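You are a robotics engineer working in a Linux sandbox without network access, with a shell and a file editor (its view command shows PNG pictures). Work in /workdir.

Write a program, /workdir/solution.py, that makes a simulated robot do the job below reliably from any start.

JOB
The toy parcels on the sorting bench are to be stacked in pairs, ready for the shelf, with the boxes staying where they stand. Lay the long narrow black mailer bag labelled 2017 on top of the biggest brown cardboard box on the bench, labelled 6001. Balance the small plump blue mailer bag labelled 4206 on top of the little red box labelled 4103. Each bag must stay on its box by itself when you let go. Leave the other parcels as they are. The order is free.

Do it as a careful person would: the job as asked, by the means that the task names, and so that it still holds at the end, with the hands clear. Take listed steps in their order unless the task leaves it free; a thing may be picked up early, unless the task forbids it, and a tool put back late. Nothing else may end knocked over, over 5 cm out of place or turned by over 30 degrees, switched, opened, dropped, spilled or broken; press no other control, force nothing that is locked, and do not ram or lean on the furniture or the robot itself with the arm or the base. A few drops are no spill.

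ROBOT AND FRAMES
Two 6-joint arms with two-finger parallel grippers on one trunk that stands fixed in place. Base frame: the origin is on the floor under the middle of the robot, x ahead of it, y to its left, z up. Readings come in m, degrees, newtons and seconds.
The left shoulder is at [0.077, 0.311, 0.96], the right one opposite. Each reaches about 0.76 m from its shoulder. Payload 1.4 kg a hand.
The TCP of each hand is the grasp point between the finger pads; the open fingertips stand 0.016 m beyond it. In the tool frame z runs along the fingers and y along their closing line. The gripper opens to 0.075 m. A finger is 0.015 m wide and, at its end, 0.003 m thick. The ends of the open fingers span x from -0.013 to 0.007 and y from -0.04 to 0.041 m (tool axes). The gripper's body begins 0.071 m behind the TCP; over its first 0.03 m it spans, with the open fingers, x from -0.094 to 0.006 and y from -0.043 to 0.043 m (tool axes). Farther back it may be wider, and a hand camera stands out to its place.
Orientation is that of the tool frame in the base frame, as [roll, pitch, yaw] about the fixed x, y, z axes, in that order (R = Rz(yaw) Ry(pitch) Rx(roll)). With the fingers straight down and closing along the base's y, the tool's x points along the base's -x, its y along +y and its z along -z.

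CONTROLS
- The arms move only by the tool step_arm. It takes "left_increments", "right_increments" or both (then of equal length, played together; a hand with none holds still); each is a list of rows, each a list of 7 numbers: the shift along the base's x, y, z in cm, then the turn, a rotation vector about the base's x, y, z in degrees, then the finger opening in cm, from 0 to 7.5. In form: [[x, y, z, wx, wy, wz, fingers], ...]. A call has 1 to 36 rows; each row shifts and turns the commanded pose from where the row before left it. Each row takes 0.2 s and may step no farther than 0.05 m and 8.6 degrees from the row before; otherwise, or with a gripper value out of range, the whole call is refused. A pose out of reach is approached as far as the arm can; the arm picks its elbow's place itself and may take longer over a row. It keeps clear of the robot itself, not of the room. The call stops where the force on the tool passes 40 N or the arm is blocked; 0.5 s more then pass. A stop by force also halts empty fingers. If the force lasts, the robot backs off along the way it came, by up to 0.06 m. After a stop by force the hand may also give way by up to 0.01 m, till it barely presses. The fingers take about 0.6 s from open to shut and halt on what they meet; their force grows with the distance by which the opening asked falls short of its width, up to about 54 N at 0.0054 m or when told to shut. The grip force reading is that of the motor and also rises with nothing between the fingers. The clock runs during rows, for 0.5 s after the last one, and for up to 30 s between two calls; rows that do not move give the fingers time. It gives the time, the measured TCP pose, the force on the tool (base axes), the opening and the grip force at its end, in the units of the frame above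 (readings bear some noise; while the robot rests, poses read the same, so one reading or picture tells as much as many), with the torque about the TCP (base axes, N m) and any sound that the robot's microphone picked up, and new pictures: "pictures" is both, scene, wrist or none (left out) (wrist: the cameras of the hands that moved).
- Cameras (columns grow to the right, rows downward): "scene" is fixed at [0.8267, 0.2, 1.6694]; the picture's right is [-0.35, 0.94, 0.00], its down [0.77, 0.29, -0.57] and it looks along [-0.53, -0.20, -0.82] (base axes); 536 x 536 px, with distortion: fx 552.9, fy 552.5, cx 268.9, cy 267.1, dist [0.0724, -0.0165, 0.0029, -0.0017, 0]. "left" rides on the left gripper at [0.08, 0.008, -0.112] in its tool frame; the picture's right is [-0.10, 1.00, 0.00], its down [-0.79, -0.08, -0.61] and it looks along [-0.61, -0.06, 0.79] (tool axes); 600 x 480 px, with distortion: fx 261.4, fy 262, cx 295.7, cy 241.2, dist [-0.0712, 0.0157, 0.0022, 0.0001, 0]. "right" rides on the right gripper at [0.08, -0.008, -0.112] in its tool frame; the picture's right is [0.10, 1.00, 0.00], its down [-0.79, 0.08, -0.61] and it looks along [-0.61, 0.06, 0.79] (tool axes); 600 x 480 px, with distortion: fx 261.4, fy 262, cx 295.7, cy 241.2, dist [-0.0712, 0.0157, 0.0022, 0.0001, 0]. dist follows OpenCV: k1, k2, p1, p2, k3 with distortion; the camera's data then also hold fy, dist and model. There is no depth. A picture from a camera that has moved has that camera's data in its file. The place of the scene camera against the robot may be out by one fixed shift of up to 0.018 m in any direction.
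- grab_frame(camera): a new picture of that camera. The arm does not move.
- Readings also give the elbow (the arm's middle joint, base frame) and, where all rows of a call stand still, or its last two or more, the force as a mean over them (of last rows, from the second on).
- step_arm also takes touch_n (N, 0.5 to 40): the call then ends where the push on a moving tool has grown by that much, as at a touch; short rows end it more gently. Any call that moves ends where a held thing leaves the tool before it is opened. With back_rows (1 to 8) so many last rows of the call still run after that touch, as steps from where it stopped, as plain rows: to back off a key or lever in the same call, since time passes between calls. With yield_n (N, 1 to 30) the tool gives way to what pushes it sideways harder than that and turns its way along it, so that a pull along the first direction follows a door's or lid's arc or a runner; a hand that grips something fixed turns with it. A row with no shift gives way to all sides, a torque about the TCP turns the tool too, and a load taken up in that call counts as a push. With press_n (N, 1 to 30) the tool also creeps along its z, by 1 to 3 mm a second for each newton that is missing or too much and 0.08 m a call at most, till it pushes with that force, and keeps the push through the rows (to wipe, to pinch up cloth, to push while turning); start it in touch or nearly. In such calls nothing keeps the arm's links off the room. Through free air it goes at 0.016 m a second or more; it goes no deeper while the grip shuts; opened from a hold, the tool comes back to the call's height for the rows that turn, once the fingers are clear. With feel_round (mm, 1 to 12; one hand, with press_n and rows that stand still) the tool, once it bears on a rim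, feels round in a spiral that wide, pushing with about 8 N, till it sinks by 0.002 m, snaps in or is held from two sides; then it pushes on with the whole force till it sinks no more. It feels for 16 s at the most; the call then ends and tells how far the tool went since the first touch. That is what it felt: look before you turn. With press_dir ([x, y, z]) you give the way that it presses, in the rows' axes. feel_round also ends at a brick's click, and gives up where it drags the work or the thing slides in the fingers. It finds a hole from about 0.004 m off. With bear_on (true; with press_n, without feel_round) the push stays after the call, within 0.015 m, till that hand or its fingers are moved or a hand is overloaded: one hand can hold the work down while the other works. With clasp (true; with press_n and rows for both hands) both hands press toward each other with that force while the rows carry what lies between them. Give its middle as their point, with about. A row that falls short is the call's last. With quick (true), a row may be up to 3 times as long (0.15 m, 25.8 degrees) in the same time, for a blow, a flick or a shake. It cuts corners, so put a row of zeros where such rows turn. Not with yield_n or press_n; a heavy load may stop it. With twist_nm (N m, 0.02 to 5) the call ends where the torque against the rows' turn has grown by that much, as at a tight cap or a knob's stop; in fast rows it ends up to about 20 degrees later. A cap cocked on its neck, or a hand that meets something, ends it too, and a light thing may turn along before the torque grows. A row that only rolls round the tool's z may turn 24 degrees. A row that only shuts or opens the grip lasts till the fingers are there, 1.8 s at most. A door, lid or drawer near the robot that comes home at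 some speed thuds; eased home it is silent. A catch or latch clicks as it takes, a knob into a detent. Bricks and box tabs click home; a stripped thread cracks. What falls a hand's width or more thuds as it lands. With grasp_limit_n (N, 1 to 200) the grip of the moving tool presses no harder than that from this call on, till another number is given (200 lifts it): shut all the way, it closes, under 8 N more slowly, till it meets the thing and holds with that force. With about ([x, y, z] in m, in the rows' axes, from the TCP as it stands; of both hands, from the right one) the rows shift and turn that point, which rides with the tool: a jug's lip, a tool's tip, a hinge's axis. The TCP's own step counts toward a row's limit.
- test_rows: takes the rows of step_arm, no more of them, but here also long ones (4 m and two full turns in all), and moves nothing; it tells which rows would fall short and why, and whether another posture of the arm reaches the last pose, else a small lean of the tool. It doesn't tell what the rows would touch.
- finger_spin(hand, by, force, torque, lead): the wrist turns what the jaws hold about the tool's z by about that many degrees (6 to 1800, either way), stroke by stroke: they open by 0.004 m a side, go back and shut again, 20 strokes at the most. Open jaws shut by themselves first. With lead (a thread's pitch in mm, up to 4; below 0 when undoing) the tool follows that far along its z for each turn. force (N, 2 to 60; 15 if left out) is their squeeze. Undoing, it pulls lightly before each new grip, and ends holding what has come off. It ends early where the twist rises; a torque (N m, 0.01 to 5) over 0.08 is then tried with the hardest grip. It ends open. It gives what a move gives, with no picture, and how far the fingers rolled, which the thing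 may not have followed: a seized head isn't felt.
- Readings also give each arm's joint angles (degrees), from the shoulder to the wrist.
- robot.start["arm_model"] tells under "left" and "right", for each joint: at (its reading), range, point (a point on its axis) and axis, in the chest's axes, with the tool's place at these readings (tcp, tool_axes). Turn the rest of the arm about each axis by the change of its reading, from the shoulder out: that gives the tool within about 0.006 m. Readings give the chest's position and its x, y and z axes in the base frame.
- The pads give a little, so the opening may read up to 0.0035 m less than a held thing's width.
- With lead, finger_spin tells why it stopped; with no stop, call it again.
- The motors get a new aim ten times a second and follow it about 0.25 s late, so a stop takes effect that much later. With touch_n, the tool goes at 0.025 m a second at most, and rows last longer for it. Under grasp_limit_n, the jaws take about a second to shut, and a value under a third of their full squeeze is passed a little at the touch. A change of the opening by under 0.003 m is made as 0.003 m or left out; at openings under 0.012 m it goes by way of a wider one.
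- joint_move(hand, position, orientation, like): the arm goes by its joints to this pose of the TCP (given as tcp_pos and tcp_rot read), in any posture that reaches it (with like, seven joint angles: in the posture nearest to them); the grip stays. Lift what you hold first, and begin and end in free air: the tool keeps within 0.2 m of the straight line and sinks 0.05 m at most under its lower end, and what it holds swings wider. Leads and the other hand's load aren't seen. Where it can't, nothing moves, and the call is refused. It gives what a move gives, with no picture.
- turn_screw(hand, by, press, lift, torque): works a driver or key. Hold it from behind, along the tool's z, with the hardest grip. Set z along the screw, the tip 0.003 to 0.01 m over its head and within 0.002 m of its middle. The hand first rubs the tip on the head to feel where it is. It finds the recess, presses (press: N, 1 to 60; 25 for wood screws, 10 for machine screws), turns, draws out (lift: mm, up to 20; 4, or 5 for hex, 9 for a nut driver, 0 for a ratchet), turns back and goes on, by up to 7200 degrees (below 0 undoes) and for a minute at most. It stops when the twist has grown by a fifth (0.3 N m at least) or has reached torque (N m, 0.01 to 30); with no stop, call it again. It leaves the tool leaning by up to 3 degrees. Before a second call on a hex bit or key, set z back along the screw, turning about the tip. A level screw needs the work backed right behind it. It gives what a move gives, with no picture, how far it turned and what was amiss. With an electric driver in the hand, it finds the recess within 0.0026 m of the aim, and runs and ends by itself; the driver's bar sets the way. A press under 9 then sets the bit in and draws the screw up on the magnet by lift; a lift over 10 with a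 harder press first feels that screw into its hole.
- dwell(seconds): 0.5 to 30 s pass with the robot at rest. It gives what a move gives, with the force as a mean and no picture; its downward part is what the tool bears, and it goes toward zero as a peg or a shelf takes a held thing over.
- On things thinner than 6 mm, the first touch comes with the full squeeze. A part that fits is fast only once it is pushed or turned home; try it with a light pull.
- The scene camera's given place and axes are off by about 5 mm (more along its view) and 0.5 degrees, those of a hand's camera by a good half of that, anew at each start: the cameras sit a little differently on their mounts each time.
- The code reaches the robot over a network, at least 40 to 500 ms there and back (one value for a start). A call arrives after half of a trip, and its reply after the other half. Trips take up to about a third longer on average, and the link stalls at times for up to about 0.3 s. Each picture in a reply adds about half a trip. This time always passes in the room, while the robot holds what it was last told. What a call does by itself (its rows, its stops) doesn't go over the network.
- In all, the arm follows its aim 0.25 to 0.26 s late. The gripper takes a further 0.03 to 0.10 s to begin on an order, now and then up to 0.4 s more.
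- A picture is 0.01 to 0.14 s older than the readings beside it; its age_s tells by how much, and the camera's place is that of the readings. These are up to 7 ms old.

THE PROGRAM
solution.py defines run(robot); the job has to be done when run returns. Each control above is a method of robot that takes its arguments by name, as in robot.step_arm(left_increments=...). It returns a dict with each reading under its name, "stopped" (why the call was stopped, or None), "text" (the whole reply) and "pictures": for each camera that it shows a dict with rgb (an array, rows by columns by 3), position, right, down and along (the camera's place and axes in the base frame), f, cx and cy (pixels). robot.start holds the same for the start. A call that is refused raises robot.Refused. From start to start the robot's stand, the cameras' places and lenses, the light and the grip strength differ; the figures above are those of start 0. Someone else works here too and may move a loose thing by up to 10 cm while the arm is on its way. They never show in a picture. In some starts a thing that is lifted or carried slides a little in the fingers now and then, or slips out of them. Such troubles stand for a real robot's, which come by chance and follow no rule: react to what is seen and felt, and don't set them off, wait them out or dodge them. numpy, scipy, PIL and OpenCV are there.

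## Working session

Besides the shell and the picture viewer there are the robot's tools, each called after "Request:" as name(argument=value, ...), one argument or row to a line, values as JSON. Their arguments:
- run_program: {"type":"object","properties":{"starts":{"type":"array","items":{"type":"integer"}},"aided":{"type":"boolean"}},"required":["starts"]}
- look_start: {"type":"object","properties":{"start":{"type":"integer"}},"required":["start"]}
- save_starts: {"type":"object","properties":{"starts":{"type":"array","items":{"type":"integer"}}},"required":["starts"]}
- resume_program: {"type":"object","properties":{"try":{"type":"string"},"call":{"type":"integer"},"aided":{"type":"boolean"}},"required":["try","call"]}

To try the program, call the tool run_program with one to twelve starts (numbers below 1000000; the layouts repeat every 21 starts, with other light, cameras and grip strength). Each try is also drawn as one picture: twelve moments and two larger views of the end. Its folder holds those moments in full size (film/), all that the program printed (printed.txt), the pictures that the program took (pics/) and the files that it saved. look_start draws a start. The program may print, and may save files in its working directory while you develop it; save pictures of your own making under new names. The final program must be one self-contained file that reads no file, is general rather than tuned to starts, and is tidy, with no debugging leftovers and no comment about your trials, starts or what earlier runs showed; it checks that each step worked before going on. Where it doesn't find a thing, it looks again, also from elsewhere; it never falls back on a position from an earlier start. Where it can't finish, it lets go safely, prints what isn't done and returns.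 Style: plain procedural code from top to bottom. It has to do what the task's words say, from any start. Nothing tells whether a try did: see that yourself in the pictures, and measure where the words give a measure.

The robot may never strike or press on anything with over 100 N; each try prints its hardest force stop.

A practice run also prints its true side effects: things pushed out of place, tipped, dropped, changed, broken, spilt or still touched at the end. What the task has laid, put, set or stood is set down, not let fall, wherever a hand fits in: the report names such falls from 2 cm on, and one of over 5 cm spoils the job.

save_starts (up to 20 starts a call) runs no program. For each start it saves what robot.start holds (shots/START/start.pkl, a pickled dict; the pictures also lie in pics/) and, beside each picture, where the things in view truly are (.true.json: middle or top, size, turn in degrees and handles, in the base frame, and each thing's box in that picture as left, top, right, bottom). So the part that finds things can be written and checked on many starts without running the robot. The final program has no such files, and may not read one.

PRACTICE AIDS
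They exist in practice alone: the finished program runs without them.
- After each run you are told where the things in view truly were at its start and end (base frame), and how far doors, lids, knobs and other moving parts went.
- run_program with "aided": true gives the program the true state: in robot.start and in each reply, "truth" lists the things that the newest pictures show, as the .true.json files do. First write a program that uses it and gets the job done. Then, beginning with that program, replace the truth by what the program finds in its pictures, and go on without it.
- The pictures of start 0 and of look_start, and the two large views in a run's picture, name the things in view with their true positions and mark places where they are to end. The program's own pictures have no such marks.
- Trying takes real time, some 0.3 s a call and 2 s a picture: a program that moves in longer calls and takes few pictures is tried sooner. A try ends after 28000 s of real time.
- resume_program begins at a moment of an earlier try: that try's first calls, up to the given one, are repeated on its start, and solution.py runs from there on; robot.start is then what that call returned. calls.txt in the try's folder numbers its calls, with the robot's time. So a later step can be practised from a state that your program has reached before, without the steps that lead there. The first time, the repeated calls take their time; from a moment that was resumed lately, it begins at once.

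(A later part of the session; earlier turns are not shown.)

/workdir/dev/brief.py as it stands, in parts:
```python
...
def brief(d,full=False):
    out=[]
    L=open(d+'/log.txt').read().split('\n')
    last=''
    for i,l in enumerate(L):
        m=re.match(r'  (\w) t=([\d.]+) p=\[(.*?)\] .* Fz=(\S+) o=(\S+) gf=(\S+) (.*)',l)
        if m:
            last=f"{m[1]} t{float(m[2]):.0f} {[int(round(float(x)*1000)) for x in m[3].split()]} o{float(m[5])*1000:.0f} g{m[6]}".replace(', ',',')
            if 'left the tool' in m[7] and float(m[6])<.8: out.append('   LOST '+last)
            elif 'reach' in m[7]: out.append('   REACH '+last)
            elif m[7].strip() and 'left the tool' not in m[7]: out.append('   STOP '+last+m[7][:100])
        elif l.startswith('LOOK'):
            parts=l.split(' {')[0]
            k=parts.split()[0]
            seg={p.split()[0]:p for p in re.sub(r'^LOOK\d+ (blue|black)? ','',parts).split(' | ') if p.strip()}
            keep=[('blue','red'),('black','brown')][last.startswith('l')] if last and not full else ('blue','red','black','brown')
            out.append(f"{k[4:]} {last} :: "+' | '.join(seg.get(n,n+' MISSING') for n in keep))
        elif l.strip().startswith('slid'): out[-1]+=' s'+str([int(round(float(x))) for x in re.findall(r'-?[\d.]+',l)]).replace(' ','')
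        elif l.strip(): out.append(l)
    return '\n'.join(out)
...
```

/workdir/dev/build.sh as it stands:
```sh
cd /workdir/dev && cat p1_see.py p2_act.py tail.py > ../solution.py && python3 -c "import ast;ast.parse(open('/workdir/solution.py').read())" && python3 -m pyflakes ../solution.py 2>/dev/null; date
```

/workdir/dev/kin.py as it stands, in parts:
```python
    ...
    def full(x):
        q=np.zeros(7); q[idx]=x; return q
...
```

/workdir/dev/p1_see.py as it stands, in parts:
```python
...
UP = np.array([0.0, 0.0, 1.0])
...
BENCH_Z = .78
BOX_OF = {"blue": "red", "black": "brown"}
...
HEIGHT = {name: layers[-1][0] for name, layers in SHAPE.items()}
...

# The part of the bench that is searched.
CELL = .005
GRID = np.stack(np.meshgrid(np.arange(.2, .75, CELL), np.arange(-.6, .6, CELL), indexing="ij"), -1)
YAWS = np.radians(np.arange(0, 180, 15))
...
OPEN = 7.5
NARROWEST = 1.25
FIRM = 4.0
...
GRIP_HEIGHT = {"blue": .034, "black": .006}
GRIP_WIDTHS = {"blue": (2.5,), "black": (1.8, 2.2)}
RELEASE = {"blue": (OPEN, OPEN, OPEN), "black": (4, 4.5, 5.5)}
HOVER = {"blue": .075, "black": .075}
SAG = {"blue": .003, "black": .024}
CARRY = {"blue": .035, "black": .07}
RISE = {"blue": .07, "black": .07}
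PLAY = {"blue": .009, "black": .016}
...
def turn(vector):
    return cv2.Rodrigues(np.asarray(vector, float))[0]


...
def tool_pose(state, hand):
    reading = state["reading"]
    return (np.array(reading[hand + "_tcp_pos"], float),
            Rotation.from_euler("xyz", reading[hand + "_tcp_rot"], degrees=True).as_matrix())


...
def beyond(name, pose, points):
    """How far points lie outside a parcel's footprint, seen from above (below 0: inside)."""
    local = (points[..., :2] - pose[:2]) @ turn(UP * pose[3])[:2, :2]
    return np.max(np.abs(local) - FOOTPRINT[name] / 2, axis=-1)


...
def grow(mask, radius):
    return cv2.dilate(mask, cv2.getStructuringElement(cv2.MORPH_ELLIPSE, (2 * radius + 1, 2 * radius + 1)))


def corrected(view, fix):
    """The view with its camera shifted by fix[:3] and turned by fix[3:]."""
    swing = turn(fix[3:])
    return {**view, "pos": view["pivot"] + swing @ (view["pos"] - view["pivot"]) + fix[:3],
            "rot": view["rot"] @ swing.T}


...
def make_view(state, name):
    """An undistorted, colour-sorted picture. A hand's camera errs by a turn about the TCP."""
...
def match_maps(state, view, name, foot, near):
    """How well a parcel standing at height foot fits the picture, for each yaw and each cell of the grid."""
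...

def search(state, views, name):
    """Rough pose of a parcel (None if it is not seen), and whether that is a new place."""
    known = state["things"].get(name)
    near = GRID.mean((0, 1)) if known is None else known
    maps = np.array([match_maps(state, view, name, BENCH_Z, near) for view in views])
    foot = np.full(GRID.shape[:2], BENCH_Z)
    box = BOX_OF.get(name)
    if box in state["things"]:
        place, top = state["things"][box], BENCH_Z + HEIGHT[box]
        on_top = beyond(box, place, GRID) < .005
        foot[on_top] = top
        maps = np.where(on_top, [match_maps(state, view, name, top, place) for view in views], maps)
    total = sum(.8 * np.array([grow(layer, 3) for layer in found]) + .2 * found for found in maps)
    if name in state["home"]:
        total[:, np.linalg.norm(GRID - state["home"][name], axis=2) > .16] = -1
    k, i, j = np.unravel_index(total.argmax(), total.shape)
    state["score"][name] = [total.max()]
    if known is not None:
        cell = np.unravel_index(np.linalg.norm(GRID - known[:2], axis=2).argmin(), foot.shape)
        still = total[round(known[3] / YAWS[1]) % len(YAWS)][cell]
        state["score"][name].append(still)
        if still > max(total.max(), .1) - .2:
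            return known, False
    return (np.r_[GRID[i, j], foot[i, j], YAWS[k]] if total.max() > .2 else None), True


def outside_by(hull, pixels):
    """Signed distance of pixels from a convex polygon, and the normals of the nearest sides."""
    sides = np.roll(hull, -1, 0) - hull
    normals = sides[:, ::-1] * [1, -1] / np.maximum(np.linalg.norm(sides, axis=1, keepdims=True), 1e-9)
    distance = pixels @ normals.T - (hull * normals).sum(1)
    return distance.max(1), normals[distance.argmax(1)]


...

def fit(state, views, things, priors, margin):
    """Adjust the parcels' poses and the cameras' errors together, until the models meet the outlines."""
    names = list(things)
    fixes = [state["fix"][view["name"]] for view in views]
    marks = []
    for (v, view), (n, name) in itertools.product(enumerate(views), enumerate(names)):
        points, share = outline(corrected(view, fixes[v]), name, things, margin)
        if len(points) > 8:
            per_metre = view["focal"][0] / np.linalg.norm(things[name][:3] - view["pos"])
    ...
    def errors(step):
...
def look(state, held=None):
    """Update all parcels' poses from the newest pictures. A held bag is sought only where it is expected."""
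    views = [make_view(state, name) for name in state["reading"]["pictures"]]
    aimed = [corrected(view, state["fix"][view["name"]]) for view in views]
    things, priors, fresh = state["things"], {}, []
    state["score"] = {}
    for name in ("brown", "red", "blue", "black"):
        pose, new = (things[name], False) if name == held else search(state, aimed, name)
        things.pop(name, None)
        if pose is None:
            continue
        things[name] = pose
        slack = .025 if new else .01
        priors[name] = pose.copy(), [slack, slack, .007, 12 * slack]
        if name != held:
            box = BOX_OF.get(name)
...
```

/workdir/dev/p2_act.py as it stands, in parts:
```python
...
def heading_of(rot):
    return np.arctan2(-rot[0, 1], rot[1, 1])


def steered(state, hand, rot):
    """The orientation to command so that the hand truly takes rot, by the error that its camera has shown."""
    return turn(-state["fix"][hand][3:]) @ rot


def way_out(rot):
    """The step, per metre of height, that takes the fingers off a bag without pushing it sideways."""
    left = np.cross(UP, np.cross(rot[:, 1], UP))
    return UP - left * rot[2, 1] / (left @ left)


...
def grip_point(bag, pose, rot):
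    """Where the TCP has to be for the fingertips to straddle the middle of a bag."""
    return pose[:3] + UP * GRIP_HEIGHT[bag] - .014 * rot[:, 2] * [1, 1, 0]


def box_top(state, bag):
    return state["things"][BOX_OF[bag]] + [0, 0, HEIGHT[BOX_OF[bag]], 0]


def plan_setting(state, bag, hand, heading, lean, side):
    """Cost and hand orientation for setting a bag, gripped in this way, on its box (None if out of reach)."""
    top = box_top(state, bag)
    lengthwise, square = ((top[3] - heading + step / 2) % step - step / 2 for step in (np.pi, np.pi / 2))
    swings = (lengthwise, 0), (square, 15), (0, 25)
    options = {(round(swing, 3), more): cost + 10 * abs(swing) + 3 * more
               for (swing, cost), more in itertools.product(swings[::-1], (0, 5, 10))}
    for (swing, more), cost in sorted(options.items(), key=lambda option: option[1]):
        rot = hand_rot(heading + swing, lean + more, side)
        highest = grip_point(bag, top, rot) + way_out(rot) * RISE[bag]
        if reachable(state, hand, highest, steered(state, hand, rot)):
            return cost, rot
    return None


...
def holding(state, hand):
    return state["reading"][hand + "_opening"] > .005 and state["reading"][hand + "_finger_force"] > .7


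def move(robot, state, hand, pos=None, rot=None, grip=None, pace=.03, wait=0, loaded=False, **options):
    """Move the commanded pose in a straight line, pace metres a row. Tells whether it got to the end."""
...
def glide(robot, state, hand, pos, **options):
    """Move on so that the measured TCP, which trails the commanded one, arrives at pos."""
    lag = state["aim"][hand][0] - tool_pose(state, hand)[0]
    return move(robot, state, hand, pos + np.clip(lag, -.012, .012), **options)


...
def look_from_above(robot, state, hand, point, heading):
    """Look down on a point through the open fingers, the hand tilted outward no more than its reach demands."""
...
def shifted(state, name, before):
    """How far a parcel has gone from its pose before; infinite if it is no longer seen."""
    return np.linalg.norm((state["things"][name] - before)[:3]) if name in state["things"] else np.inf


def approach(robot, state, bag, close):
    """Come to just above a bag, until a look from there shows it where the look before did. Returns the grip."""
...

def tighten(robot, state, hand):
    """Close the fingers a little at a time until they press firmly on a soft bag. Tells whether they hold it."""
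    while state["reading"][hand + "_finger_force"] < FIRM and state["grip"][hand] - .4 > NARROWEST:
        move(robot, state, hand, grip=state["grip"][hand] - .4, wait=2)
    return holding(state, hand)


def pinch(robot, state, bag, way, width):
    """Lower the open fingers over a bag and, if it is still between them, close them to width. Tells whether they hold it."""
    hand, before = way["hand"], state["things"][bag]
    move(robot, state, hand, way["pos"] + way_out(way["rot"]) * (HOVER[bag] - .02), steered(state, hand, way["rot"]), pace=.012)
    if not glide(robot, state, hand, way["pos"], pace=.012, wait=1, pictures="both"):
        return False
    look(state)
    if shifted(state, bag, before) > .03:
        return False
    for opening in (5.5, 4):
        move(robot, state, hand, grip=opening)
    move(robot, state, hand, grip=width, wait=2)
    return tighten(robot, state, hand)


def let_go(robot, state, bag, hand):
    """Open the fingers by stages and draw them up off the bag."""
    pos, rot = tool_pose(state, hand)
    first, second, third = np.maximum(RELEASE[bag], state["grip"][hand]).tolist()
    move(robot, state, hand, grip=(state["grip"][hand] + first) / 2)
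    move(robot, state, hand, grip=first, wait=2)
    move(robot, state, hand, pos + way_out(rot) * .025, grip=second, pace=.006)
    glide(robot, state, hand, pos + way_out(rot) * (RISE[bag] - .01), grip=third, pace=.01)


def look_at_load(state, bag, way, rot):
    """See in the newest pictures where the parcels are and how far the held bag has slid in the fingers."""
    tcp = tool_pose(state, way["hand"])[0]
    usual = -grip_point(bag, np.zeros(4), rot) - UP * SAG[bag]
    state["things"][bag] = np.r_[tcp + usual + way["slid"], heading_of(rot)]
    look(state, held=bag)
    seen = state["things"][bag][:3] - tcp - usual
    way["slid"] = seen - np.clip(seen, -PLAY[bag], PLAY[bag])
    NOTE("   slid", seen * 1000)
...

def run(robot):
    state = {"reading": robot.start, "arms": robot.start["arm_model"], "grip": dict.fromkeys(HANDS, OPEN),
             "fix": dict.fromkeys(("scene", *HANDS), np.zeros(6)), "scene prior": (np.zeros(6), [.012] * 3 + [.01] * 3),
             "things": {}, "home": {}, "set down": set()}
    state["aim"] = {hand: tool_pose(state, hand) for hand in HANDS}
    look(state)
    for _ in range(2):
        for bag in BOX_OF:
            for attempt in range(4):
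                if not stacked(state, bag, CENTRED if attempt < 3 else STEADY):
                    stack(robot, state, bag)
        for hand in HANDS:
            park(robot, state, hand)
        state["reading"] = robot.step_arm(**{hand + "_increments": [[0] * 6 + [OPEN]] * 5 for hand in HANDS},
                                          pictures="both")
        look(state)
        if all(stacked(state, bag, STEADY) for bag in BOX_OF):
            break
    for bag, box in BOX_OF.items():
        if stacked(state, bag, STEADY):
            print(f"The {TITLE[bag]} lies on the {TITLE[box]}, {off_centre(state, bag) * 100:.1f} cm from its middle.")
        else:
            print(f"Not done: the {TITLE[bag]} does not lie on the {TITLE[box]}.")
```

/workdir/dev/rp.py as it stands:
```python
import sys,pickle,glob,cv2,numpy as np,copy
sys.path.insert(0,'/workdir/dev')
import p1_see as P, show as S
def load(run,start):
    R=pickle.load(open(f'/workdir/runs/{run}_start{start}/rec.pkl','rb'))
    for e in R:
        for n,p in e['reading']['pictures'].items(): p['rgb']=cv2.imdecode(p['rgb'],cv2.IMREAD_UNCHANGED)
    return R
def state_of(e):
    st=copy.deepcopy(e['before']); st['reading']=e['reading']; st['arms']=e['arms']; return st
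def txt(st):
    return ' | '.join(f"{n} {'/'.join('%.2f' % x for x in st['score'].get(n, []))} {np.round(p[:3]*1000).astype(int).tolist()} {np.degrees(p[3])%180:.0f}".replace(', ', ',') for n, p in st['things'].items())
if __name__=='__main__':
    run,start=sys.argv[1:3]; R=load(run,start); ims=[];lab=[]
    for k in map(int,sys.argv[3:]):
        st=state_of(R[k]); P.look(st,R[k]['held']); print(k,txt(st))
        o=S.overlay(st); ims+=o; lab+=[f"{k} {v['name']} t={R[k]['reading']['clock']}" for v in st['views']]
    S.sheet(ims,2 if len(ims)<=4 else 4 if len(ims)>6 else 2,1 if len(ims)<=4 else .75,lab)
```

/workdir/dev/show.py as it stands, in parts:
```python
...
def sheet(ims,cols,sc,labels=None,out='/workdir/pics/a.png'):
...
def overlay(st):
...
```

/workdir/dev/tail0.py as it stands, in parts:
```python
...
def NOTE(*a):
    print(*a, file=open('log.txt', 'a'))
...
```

```bash
cd /workdir/dev; python3 - <<'EOF'
s=open('p1_see.py').read()
a=s.index('def search(state'); b=s.index('def outside_by')
s=s[:a]+'''def match_views(state, views, name, foot, near):
    """The match in all views together, forgiving the cameras' errors."""
    maps = [match_maps(state, corrected(view, state["fix"][view["name"]]), name, foot, near) for view in views]
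    return sum(.8 * np.array([grow(layer, 3) for layer in found]) + .2 * found for found in maps)


def match_resting(state, views, name, near):
    """The match for a parcel that rests on the bench or, if it is a bag, on its box; and the height of its foot."""
    match, foot = match_views(state, views, name, BENCH_Z, near), np.full(GRID.shape[:2], BENCH_Z)
    box = BOX_OF.get(name)
    if box in state["things"]:
        place, top = state["things"][box], BENCH_Z + HEIGHT[box]
        on_top = beyond(box, place, GRID) < .005
        match, foot = np.where(on_top, match_views(state, views, name, top, place), match), np.where(on_top, top, foot)
    return match, foot


def search(state, views, name):
    """Rough pose of a parcel (None if it is not seen), and whether that is a new place."""
    known = state["things"].get(name)
    match, foot = match_resting(state, views, name, GRID.mean((0, 1)) if known is None else known)
    if name in state["home"]:
        match[:, np.linalg.norm(GRID - state["home"][name], axis=2) > .16] = -1
    k, i, j = np.unravel_index(match.argmax(), match.shape)
    state["score"][name] = [match.max()]
    if known is not None:
        cell = np.unravel_index(np.linalg.norm(GRID - known[:2], axis=2).argmin(), foot.shape)
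        still = match[round(known[3] / YAWS[1]) % len(YAWS)][cell]
        state["score"][name].append(still)
        if still > max(match.max(), .1) - .2:
            return known, False
    return (np.r_[GRID[i, j], foot[i, j], YAWS[k]] if match.max() > LEAST_MATCH[name] else None), True


'''+s[b:]
s=s.replace('''    aimed = [corrected(view, state["fix"][view["name"]]) for view in views]
    things, priors''','''    things, priors''').replace('search(state, aimed, name)','search(state, views, name)')
s=s.replace('''
# The part of the bench''','''LEAST_MATCH = {"blue": .2, "black": .35, "red": .2, "brown": .2}

# The part of the bench''')
open('p1_see.py','w').write(s)

s=open('p2_act.py').read()
a=s.index('def tighten(robot'); b=s.index('def run(robot')
s=s[:a]+'''def tighten(robot, state, hand):
    """Close the fingers a little at a time until they press firmly on a soft bag. Tells whether they feel it."""
    while state["reading"][hand + "_finger_force"] < FIRM and state["grip"][hand] - .4 > NARROWEST:
        move(robot, state, hand, grip=state["grip"][hand] - .4, wait=2)
    return holding(state, hand)


def hangs_on(robot, state, bag, hand):
    """Whether new pictures show a bag up at the raised fingertips, not resting below them."""
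    move(robot, state, hand, pictures="both")
    views = [make_view(state, name) for name in state["reading"]["pictures"]]
    tcp = tool_pose(state, hand)[0]
    distance = np.linalg.norm(GRID - tcp[:2], axis=2)
    hanging = match_views(state, views, bag, tcp[2] - .035, tcp)[:, distance < .06].max()
    resting = match_resting(state, views, bag, tcp)[0][:, distance < .12].max()
    NOTE("   hang", round(hanging, 2), round(resting, 2))
    return hanging > max(resting, .2)


def pinch(robot, state, bag, way, width):
    """Lower the open fingers over a bag and, if it is still between them, close them to width. Tells whether it was."""
    hand, before = way["hand"], state["things"][bag]
    move(robot, state, hand, way["pos"] + way_out(way["rot"]) * (HOVER[bag] - .02), steered(state, hand, way["rot"]), pace=.012)
    glide(robot, state, hand, way["pos"], pace=.012, wait=1, pictures="both")
    look(state)
    error = tool_pose(state, hand)[0] - way["pos"]
    if shifted(state, bag, before) > .03 or np.linalg.norm(error[:2]) > .025 or error[2] > .035:
        return False
    for opening in (5.5, 4):
        move(robot, state, hand, grip=opening)
    move(robot, state, hand, grip=width, wait=2)
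    return True


def let_go(robot, state, bag, hand):
    """Open the fingers by stages and draw them up off a bag. If it snags on one, lower it again and work it loose."""
    (pos, rot), upright = tool_pose(state, hand), state["aim"][hand][1]
    first, second, third = np.maximum(RELEASE[bag], state["grip"][hand]).tolist()
    move(robot, state, hand, grip=(state["grip"][hand] + first) / 2)
    move(robot, state, hand, grip=first, wait=2)
    move(robot, state, hand, pos + way_out(rot) * .025, grip=second, pace=.006)
    for _ in range(8):
        glide(robot, state, hand, pos + way_out(rot) * RISE, rot=upright, grip=third, pace=.01)
        if not hangs_on(robot, state, bag, hand):
            break
        glide(robot, state, hand, pos + way_out(rot) * .015, pace=.012)
        for twist, opening in ((.35, OPEN), (-.35, first), (.35, OPEN), (0, third)):
            move(robot, state, hand, rot=turn(UP * twist) @ upright, grip=opening)


def look_at_load(state, bag, way, rot):
    """See in the newest pictures where the parcels are and how far the held bag has slid in the fingers."""
    tcp = tool_pose(state, way["hand"])[0]
    usual = -grip_point(bag, np.zeros(4), rot) - UP * SAG[bag]
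    state["things"][bag] = np.r_[tcp + usual + way["slid"], heading_of(rot)]
    look(state, held=bag)
    seen = state["things"][bag][:3] - tcp - usual
    way["slid"] = seen - np.clip(seen, -PLAY[bag], PLAY[bag])
    NOTE("   slid", seen * 1000)


def carry(robot, state, bag, way, pos, rot):
    """Take a lifted bag to pos and look from there. Tells whether it is still in the hand."""
    hand = way["hand"]
    glide(robot, state, hand, pos, rot=steered(state, hand, rot), pace=.02, wait=1, loaded=True, pictures="both")
    if not (holding(state, hand) or hangs_on(robot, state, bag, hand)):
        return False
    look_at_load(state, bag, way, rot)
    tighten(robot, state, hand)
    return True


def lower(robot, state, bag, way, target, rot):
    """Lower a held bag on to its box. Tells whether it got there and the box is still seen under it."""
    hand, box = way["hand"], BOX_OF[bag]
    before = state["things"][box]
    if move(robot, state, hand, target + UP * .012, pace=.01, loaded=True):
        glide(robot, state, hand, target, pace=.005, loaded=True)
    move(robot, state, hand, pictures="both")
    look_at_load(state, bag, way, rot)
    return tool_pose(state, hand)[0][2] < target[2] + .02 and shifted(state, box, before) < .012


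def deliver(robot, state, bag, way):
    """Lift a gripped bag, carry it over its box and set it down there, or failing that where it was taken.
    Tells how it ended: "placed", "put back" or "lost"."""
    hand, box, rot, taken = way["hand"], BOX_OF[bag], way["rot"], tool_pose(state, way["hand"])[0]
    pos = aside = np.r_[taken[:2], max(BENCH_Z + HEIGHT[box] + GRIP_HEIGHT[bag] + CARRY[bag], taken[2] + .035)]
    way["slid"] = np.zeros(3)
    move(robot, state, hand, taken + UP * .035, pace=.008, wait=1, loaded=True)
    if not tighten(robot, state, hand):
        return "put back"
    for _ in range(10):
        if not carry(robot, state, bag, way, pos, rot):
            return "lost"
        setting = box in state["things"] and plan_setting(state, bag, hand, *way["angles"])
        if not setting:
            if pos is aside:
                break
            pos, rot = aside, way["rot"]
            continue
        rot = setting[1]
        target = grip_point(bag, box_top(state, bag), rot) + UP * SAG[bag] - way["slid"]
        over_box = pos is not aside and np.linalg.norm((target - tool_pose(state, hand)[0])[:2]) < PLAY[bag]
        pos = target + UP * (CARRY[bag] - SAG[bag])
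        if over_box:
            if lower(robot, state, bag, way, target, rot):
                return "placed"
            move(robot, state, hand, pos, pace=.01, loaded=True)
            pos, rot = aside, way["rot"]
    if not carry(robot, state, bag, way, aside, way["rot"]):
        return "lost"
    glide(robot, state, hand, taken + UP * (SAG[bag] - way["slid"][2]), pace=.01, loaded=True)
    return "put back"


def stack(robot, state, bag):
    """One go at taking a bag and setting it on its box, ending with a look at what came of it."""
    for stage, width in enumerate(GRIP_WIDTHS[bag], 1):
        way = approach(robot, state, bag, close=stage > 1)
        if way is None:
            return
        hand, outcome = way["hand"], "put back"
        state["set down"].discard(bag)
        NOTE("   way", way["hand"], np.round([np.degrees(way["angles"][0]), *way["angles"][1:], way["cost"]]))
        pinched = pinch(robot, state, bag, way, width)
        if pinched and stage == len(GRIP_WIDTHS[bag]) and tighten(robot, state, hand):
            outcome = deliver(robot, state, bag, way)
            NOTE("   outcome", outcome)
        left_at, rot = tool_pose(state, hand)
        if outcome != "lost":
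            let_go(robot, state, bag, hand)
        if not pinched:
            break
    if outcome == "placed":
        state["set down"].add(bag)
        state["things"][bag][2] = box_top(state, bag)[2]
    else:
        state["things"].pop(bag, None)
        left_at[2] = BENCH_Z + .06
    look_from_above(robot, state, hand, left_at - UP * .02, heading_of(rot))


'''+s[b:]
s=s.replace('way_out(rot) * RISE[bag]','way_out(rot) * (RISE + .01)')
open('p2_act.py','w').write(s)
s=open('p1_see.py').read()
s=s.replace('RISE = {"blue": .07, "black": .07}','RISE = .06')
open('p1_see.py','w').write(s)
EOF
python3 - <<'EOF'
s=open('/workdir/dev/brief.py').read()
s=s.replace("elif l.strip(): out.append(l)","elif l.strip().startswith(('hang','outcome')): out[-1]+=' /'+l.strip()\n        elif l.strip(): out.append(l)")
open('/workdir/dev/brief.py','w').write(s)
EOF
sh build.sh; python3 rp.py 012 20 16 20
```

```text
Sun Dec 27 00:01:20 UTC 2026
16 brown 0.51/0.45 [468,28,771] 179 | blue 1.11/0.80 [455,-177,798] 96 | black 1.01 [481,37,866] 180
20 brown 0.85/0.84 [466,22,791] 0 | red 0.21/0.21 [448,-167,790] 2 | blue 0.34/0.33 [454,-178,821] 91 | black 0.81/-0.77 [622,-167,781] 178
```

Request:
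run_program(
  starts=[20,28,29,30,31,32,33,34,35,36,37,38],
)

```text
start 20: the program ran to its end; ended at 142 s after 58 calls; force stops 0; side effects: none; picture: runs/015_start20/film.png
truly, at the start (base frame, m): mailer bag middle [0.466, 0.226, 0.805], turned 0.0 degrees; parcel box middle [0.47, 0.03, 0.827], turned -90.0 degrees; mailer bag middle [0.46, -0.32, 0.821], turned -90.0 degrees; parcel box middle [0.45, -0.16, 0.801], turned -90.0 degrees
truly, at the end (base frame, m): mailer bag middle [0.47, 0.035, 0.891]; parcel box middle [0.47, 0.03, 0.827], turned -90.0 degrees; mailer bag middle [0.46, -0.16, 0.855]; parcel box middle [0.45, -0.16, 0.801], turned -90.0 degrees
The blue bag 4206 lies on the red box 4103, 0.9 cm from its middle.
The black bag 2017 lies on the brown box 6001, 0.9 cm from its middle.

start 28: the program ran to its end; ended at 176 s after 94 calls; force stops 0; side effects: none; picture: runs/015_start28/film.png
truly, at the start (base frame, m): mailer bag middle [0.516, 0.226, 0.805], turned 0.0 degrees; parcel box middle [0.52, 0.03, 0.827], turned -90.0 degrees; mailer bag middle [0.51, -0.32, 0.821], turned -90.0 degrees; parcel box middle [0.5, -0.16, 0.801], turned -90.0 degrees
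truly, at the end (base frame, m): mailer bag middle [0.504, 0.028, 0.891]; parcel box middle [0.52, 0.03, 0.827], turned -90.0 degrees; mailer bag middle [0.498, -0.162, 0.857]; parcel box middle [0.5, -0.16, 0.801], turned -90.0 degrees
The blue bag 4206 lies on the red box 4103, 0.3 cm from its middle.
The black bag 2017 lies on the brown box 6001, 1.2 cm from its middle.

start 29: the program ran to its end; ended at 112 s after 64 calls; force stops 0; side effects: none; picture: runs/015_start29/film.png
truly, at the start (base frame, m): mailer bag middle [0.466, 0.226, 0.805], turned 0.0 degrees; parcel box middle [0.47, 0.03, 0.827], turned -90.0 degrees; mailer bag middle [0.46, -0.32, 0.821], turned -90.0 degrees; parcel box middle [0.45, -0.16, 0.801], turned -90.0 degrees
truly, at the end (base frame, m): mailer bag middle [0.465, 0.028, 0.891]; parcel box middle [0.47, 0.03, 0.827], turned -90.0 degrees; mailer bag middle [0.453, -0.162, 0.855]; parcel box middle [0.45, -0.16, 0.801], turned -90.0 degrees
The blue bag 4206 lies on the red box 4103, 0.3 cm from its middle.
The black bag 2017 lies on the brown box 6001, 0.4 cm from its middle.

start 30: the program ran to its end; ended at 134 s after 65 calls; force stops 0; side effects: none; picture: runs/015_start30/film.png
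truly, at the start (base frame, m): mailer bag middle [0.416, 0.276, 0.805], turned 0.0 degrees; parcel box middle [0.42, 0.08, 0.827], turned -90.0 degrees; mailer bag middle [0.41, -0.27, 0.821], turned -90.0 degrees; parcel box middle [0.4, -0.11, 0.801], turned -90.0 degrees; mailer bag middle [0.682, -0.089, 0.807], turned -90.0 degrees
truly, at the end (base frame, m): mailer bag middle [0.416, 0.082, 0.891]; parcel box middle [0.42, 0.08, 0.827], turned -90.0 degrees; mailer bag middle [0.402, -0.117, 0.856]; parcel box middle [0.4, -0.11, 0.801], turned -90.0 degrees; parcel box middle [0.65, -0.425, 0.815], turned -84.0 degrees
The blue bag 4206 lies on the red box 4103, 0.6 cm from its middle.
The black bag 2017 lies on the brown box 6001, 0.7 cm from its middle.

start 31: the program ran to its end; ended at 131 s after 64 calls; force stops 0; side effects: none; picture: runs/015_start31/film.png
truly, at the start (base frame, m): mailer bag middle [0.516, 0.226, 0.805], turned 0.0 degrees; parcel box middle [0.52, 0.03, 0.827], turned -90.0 degrees; mailer bag middle [0.51, -0.32, 0.821], turned -90.0 degrees; parcel box middle [0.5, -0.16, 0.801], turned -90.0 degrees
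truly, at the end (base frame, m): mailer bag middle [0.504, 0.035, 0.891]; parcel box middle [0.52, 0.03, 0.827], turned -90.0 degrees; mailer bag middle [0.507, -0.157, 0.856]; parcel box middle [0.5, -0.16, 0.801], turned -90.0 degrees
The blue bag 4206 lies on the red box 4103, 0.6 cm from its middle.
The black bag 2017 lies on the brown box 6001, 1.8 cm from its middle.

start 32: the program ran to its end; ended at 118 s after 63 calls; force stops 0; side effects: none; picture: runs/015_start32/film.png
truly, at the start (base frame, m): mailer bag middle [0.466, 0.226, 0.805], turned 0.0 degrees; parcel box middle [0.47, 0.03, 0.827], turned -90.0 degrees; mailer bag middle [0.46, -0.32, 0.821], turned -90.0 degrees; parcel box middle [0.45, -0.16, 0.801], turned -90.0 degrees
truly, at the end (base frame, m): mailer bag middle [0.458, 0.023, 0.891]; parcel box middle [0.47, 0.03, 0.827], turned -90.0 degrees; mailer bag middle [0.455, -0.16, 0.856]; parcel box middle [0.45, -0.16, 0.801], turned -90.0 degrees
The blue bag 4206 lies on the red box 4103, 0.5 cm from its middle.
The black bag 2017 lies on the brown box 6001, 1.2 cm from its middle.

start 33: the program ran to its end; ended at 131 s after 56 calls; force stops 0; side effects: none; picture: runs/015_start33/film.png
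truly, at the start (base frame, m): mailer bag middle [0.516, 0.226, 0.805], turned 0.0 degrees; parcel box middle [0.52, 0.03, 0.827], turned -90.0 degrees; mailer bag middle [0.51, -0.32, 0.821], turned -90.0 degrees; parcel box middle [0.5, -0.16, 0.801], turned -90.0 degrees
truly, at the end (base frame, m): mailer bag middle [0.521, 0.019, 0.891]; parcel box middle [0.52, 0.03, 0.827], turned -90.0 degrees; mailer bag middle [0.499, -0.157, 0.856]; parcel box middle [0.5, -0.16, 0.801], turned -90.0 degrees
The blue bag 4206 lies on the red box 4103, 0.4 cm from its middle.
The black bag 2017 lies on the brown box 6001, 0.8 cm from its middle.

start 34: the program ran to its end; ended at 132 s after 61 calls; force stops 0; side effects: none; picture: runs/015_start34/film.png
truly, at the start (base frame, m): mailer bag middle [0.466, 0.226, 0.805], turned 0.0 degrees; parcel box middle [0.47, 0.03, 0.827], turned -90.0 degrees; mailer bag middle [0.46, -0.32, 0.821], turned -90.0 degrees; parcel box middle [0.45, -0.16, 0.801], turned -90.0 degrees
truly, at the end (base frame, m): mailer bag middle [0.462, 0.031, 0.891]; parcel box middle [0.47, 0.03, 0.827], turned -90.0 degrees; mailer bag middle [0.445, -0.161, 0.856]; parcel box middle [0.45, -0.16, 0.801], turned -90.0 degrees
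The blue bag 4206 lies on the red box 4103, 0.6 cm from its middle.
The black bag 2017 lies on the brown box 6001, 0.8 cm from its middle.

start 35: the program ran to its end; ended at 134 s after 59 calls; force stops 0; side effects: none; picture: runs/015_start35/film.png
truly, at the start (base frame, m): mailer bag middle [0.516, 0.226, 0.805], turned 0.0 degrees; parcel box middle [0.52, 0.03, 0.827], turned -90.0 degrees; mailer bag middle [0.51, -0.32, 0.821], turned -90.0 degrees; parcel box middle [0.5, -0.16, 0.801], turned -90.0 degrees
truly, at the end (base frame, m): mailer bag middle [0.521, 0.03, 0.891]; parcel box middle [0.52, 0.03, 0.827], turned -90.0 degrees; mailer bag middle [0.509, -0.16, 0.855]; parcel box middle [0.5, -0.16, 0.801], turned -90.0 degrees
The blue bag 4206 lies on the red box 4103, 0.7 cm from its middle.
The black bag 2017 lies on the brown box 6001, 0.5 cm from its middle.

start 36: the program ran to its end; ended at 121 s after 63 calls; force stops 0; side effects: none; picture: runs/015_start36/film.png
truly, at the start (base frame, m): mailer bag middle [0.466, 0.226, 0.805], turned 0.0 degrees; parcel box middle [0.47, 0.03, 0.827], turned -90.0 degrees; mailer bag middle [0.46, -0.32, 0.821], turned -90.0 degrees; parcel box middle [0.45, -0.16, 0.801], turned -90.0 degrees
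truly, at the end (base frame, m): mailer bag middle [0.466, 0.024, 0.891]; parcel box middle [0.47, 0.03, 0.827], turned -90.0 degrees; mailer bag middle [0.445, -0.156, 0.856]; parcel box middle [0.45, -0.16, 0.801], turned -90.0 degrees
The blue bag 4206 lies on the red box 4103, 0.7 cm from its middle.
The black bag 2017 lies on the brown box 6001, 0.5 cm from its middle.

start 37: the program ran to its end; ended at 162 s after 82 calls; force stops 0; side effects: none; picture: runs/015_start37/film.png
truly, at the start (base frame, m): mailer bag middle [0.466, 0.226, 0.805], turned 0.0 degrees; parcel box middle [0.47, 0.03, 0.827], turned -90.0 degrees; mailer bag middle [0.46, -0.32, 0.821], turned -90.0 degrees; parcel box middle [0.45, -0.16, 0.801], turned -90.0 degrees
truly, at the end (base frame, m): mailer bag middle [0.467, 0.026, 0.891]; parcel box middle [0.47, 0.03, 0.827], turned -90.0 degrees; mailer bag middle [0.455, -0.164, 0.856]; parcel box middle [0.45, -0.16, 0.801], turned -90.0 degrees
truly, parts that move: flat kitchen scale tare button slides from 0 (shut) to 2 (open) mm: -0 at the start, -0 to -0 on the way, -0 at the end
The blue bag 4206 lies on the red box 4103, 0.5 cm from its middle.
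The black bag 2017 lies on the brown box 6001, 0.1 cm from its middle.

start 38: the program ran to its end; ended at 114 s after 59 calls; force stops 0; side effects: none; picture: runs/015_start38/film.png
truly, at the start (base frame, m): mailer bag middle [0.466, 0.226, 0.805], turned 0.0 degrees; parcel box middle [0.47, 0.03, 0.827], turned -90.0 degrees; mailer bag middle [0.46, -0.32, 0.821], turned -90.0 degrees; parcel box middle [0.45, -0.16, 0.801], turned -90.0 degrees
truly, at the end (base frame, m): mailer bag middle [0.471, 0.031, 0.891]; parcel box middle [0.47, 0.03, 0.827], turned -90.0 degrees; mailer bag middle [0.452, -0.157, 0.856]; parcel box middle [0.45, -0.16, 0.801], turned -90.0 degrees
The blue bag 4206 lies on the red box 4103, 0.2 cm from its middle.
The black bag 2017 lies on the brown box 6001, 0.4 cm from its middle.
```

```bash
cd /workdir/dev; cat > scan.py <<'EOF'
import sys,re,glob,numpy as np
for d in sorted(sum([glob.glob(f'/workdir/runs/{r}_start*') for r in sys.argv[1:]],[]),key=lambda d:(d.split('_start')[0],int(d.split('start')[-1]))):
    L=open(d+'/log.txt').read().split('\n'); ev=[]; prev={}; hang=[]; hand=''
    for l in L:
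        if l.startswith('LOOK'):
            k=l.split()[0][4:]; held=l.split(' ')[1]
            cur={m[0]:(m[1],np.array(list(map(int,m[2].split(','))))) for m in re.findall(r'(\w+) (\S*) \[(-?\d+,-?\d+,-?\d+)\]',l)}
            for n in ('brown','red','blue','black'):
                if n not in cur: ev.append(f'{k}:{n}-MISS')
                elif n in prev and n!=held and n!=lastheld and np.linalg.norm(cur[n][1]-prev[n][1])>22: ev.append(f'{k}:{n}{(cur[n][1]-prev[n][1]).tolist()}'.replace(' ',''))
            prev.update(cur); lastheld=held
        elif l.startswith('   hang'):
            a,b=map(float,l.split()[1:]); hang.append(a-max(b,.2))
            if a>max(b,.2): ev.append(f'HANG{a:.2f}/{b:.2f}')
        elif l.startswith('   outcome') and 'placed' not in l: ev.append(l.strip()[8:].upper())
        elif 'force' in l and 'stopped' in l: ev.append('FORCE')
        elif 'blocked' in l: ev.append('BLOCKED')
    ways=sum(l.startswith('   way') for l in L)
    print(d.split('/')[-1].replace('_start','/'),'w',ways,f"h{max([h for h in hang if h<=0]):.2f}" if hang else '',' '.join(ev)[:330])
EOF
python3 scan.py 015; python3 scan.py 010 011 012 | awk 'NF>3' | cut -c1-200
```

```text
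015/20 w 3 h-0.48 16:brown[-4,-8,-24] 16:red-MISS
015/28 w 5 h-0.37 PUT BACK
015/29 w 3 h-0.36 
015/30 w 3 h-0.34 HANG0.79/0.31
015/31 w 3 h-0.57 2:blue[59,-39,0]
015/32 w 3 h-0.36 
015/33 w 3 h-0.48 
015/34 w 3 h-0.35 
015/35 w 3 h-0.73 14:blue[89,-63,0] 15:blue[-73,54,1]
015/36 w 3 h-0.36 2:blue[-64,26,2]
015/37 w 5 h-0.32 2:blue[13,-79,1] LOST
015/38 w 3 h-0.37 
010/0 w 4  5:red[-69,37,0]
010/1 w 6  5:red[-53,3,-1]
010/4 w 3  2:blue[-18,55,1]
010/5 w 3  8:black[9,31,-2]
011/0 w 5  2:blue[-62,-24,0]
011/3 w 3  9:black[20,-54,4]
011/10 w 3  2:blue[-53,-49,1]
011/12 w 5  2:blue[58,-16,1] 17:red-MISS 17:blue[21,-1,-31] 18:red-MISS 19:red-MISS 20:red-MISS 21:red-MISS 22:red-MISS 23:red-MISS 24:red-MISS 25:red-MISS 26:red-MISS 27:blue[-14,30,33]
011/13 w 3  2:blue[-56,32,0]
011/14 w 3  0:black-MISS 1:black-MISS 2:blue[30,49,-1] 2:black-MISS 3:black-MISS 4:black-MISS 5:black-MISS 6:black-MISS 7:black-MISS 8:black-MISS 9:black-MISS
011/15 w 3  2:blue[61,-66,0]
012/16 w 3  2:blue[26,-61,-2] 13:black[-10,28,-8]
012/18 w 3  11:black[4,31,-5]
012/19 w 3  5:red[-12,-96,1]
012/20 w 5  9:black[12,31,5] 16:red-MISS 16:blue[-5,-10,-25] 20:black[139,-192,-101] 21:black[-345,436,-3] 22:black[-28,-38,2] 23:black-MISS 24:black-MISS 25:black-MISS 30:black-MISS 31:black-MISS 32:
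012/21 w 3  1:black[-205,-532,1] 5:black[11,22,0] 6:black[-4,-41,-1] 7:black[1,58,2] 8:black[198,497,-5]
012/24 w 3  2:blue[55,-40,5]
012/25 w 3  2:blue[-26,-49,0]
012/27 w 3  9:black[-20,62,0]
```

```bash
cd /workdir/dev; grep LOOK ../runs/015_start35/log.txt | sed -n '13,17p' | cut -c1-220; grep LOOK ../runs/015_start20/log.txt | sed -n '15,19p' | cut -c1-220;  grep LOOK ../runs/012_start21/log.txt | sed -n '1,3p' | cut -c1-220; grep LOOK ../runs/011_start12/log.txt | sed -n '17,19p' | cut -c1-220; python3 - <<'EOF'
import rp,show as S,p1_see as P,numpy as np
ims=[];lab=[]
for run,s,k in (('015','35',14),('015','20',16),('012','21',1),('011','12',17)):
    e=rp.load(run,s)[k]; st=rp.state_of(e); P.look(st,e['held']); print(run,s,k,rp.txt(st))
    ims+=S.overlay(st); lab+=[f"{run}/{s}/{k} {v['name']}" for v in st['views']]
S.sheet(ims,4,.7,lab)
EOF
```

```text
LOOK12  brown 0.48/0.46 [522,26,784] 179 | red 0.02/-0.03 [501,-156,783] 178 | blue 0.48/0.47 [506,-171,822] 93 | black 0.50/0.48 [532,230,788] 4 {'l': [3.0, -7.0, 1.0]}
LOOK13 black brown 0.39/0.11 [528,22,782] 178 | red 0.00/0.00 [501,-156,782] 178 | blue 0.00/-0.00 [506,-171,822] 93 | black  [543,220,913] 170 {'l': [1.0, 2.0, -2.0]}
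LOOK14 black brown 0.33/0.24 [526,24,781] 180 | red 0.21/0.08 [501,-156,781] 178 | blue 0.54/0.09 [595,-234,822] 111 | black  [520,28,922] 1 {'l': [-2.0, 4.0, 3.0]}
LOOK15 black brown 0.47/0.43 [524,20,789] 0 | red 0.07/0.05 [501,-157,789] 1 | blue 0.33/-0.14 [522,-180,823] 95 | black  [528,23,890] 1 {'l': [3.0, 1.0, 2.0]}
LOOK16  brown 0.54/0.52 [525,25,782] 179 | red 0.24/0.22 [503,-167,782] 180 | blue 1.12/0.96 [510,-168,822] 94 | black 1.05/1.01 [526,28,874] 178 {'l': [2.0, -2.0, -2.0]}
LOOK14 black brown 0.46/0.42 [471,21,789] 1 | red 0.17/0.16 [449,-168,789] 0 | blue 0.38/0.35 [456,-175,820] 92 | black  [472,24,907] 1 {'l': [4.0, 2.0, 2.0]}
LOOK15 black brown 0.45/0.45 [471,20,788] 1 | red 0.18/0.17 [448,-171,788] 0 | blue 0.32/0.32 [454,-175,822] 92 | black  [469,22,886] 4 {'l': [3.0, 2.0, 2.0]}
LOOK16  brown 0.30/0.26 [467,12,764] 1 | blue 0.51/0.34 [457,-173,815] 96 | black 0.80/0.63 [469,23,862] 4 {'l': [-8.0, -9.0, 1.0]}
LOOK17  brown 0.42/0.42 [468,16,780] 1 | red 0.28 [450,-171,780] 179 | blue 0.48/0.46 [459,-172,823] 97 | black 0.69/0.69 [469,25,872] 5 {'r': [-1.0, 3.0, 1.0], 'l': [0.0, 0.0, 0.0]}
LOOK0  brown 1.46 [420,84,780] 180 | red 1.51 [399,-109,780] 179 | blue 1.13 [406,-270,782] 89 | black 0.52 [421,280,781] 176 {'r': [-2.0, 1.0, 1.0], 'l': [-1.0, -1.0, -2.0]}
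LOOK1  brown 0.38/0.37 [427,84,779] 180 | red 1.04/1.03 [404,-108,779] 0 | blue 1.09/1.08 [411,-269,780] 90 | black 0.68/-0.01 [216,-252,782] 121 {'r': [-1.0, 2.0, 1.0]}
LOOK2  brown 0.26/0.25 [429,84,779] 180 | red 0.45/0.45 [402,-106,779] 1 | blue 1.08/1.08 [412,-267,779] 90 | black 0.60/0.22 [220,-254,779] 123 {'r': [-2.0, 2.0, 1.0]}
LOOK16 black brown 0.34/0.34 [519,28,781] 0 | red 0.08/0.08 [499,-163,781] 1 | blue 0.45/0.44 [497,-167,822] 85 | black  [518,25,925] 1 {'l': [9.0, -4.0, 4.0]}
LOOK17  brown 0.30/0.08 [528,41,780] 1 | blue 0.87/-0.42 [518,-168,791] 84 | black 0.82 [535,52,872] 7 {'l': [2.0, 0.0, 0.0]}
LOOK18  brown 0.42/0.42 [530,40,778] 1 | blue 1.11/1.09 [520,-169,790] 84 | black 0.70/0.69 [536,48,873] 4 {'l': [2.0, -0.0, 1.0]}
015 35 14 brown 0.33/0.24 [526,24,781] 180 | red 0.21/0.08 [501,-156,781] 178 | blue 0.54/0.09 [595,-234,822] 111 | black  [520,28,922] 1
015 20 16 brown 0.30/0.26 [467,12,764] 1 | blue 0.51/0.34 [457,-173,815] 96 | black 0.80/0.63 [469,23,862] 4
012 21 1 brown 0.38/0.37 [427,84,779] 180 | red 1.04/1.03 [404,-108,779] 0 | blue 1.09/1.08 [411,-269,780] 90 | black 0.68/-0.01 [216,-252,782] 121
011 12 17 brown 0.30/0.08 [528,41,780] 1 | blue 0.87/-0.42 [518,-168,791] 84 | black 0.82 [535,52,872] 7
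```

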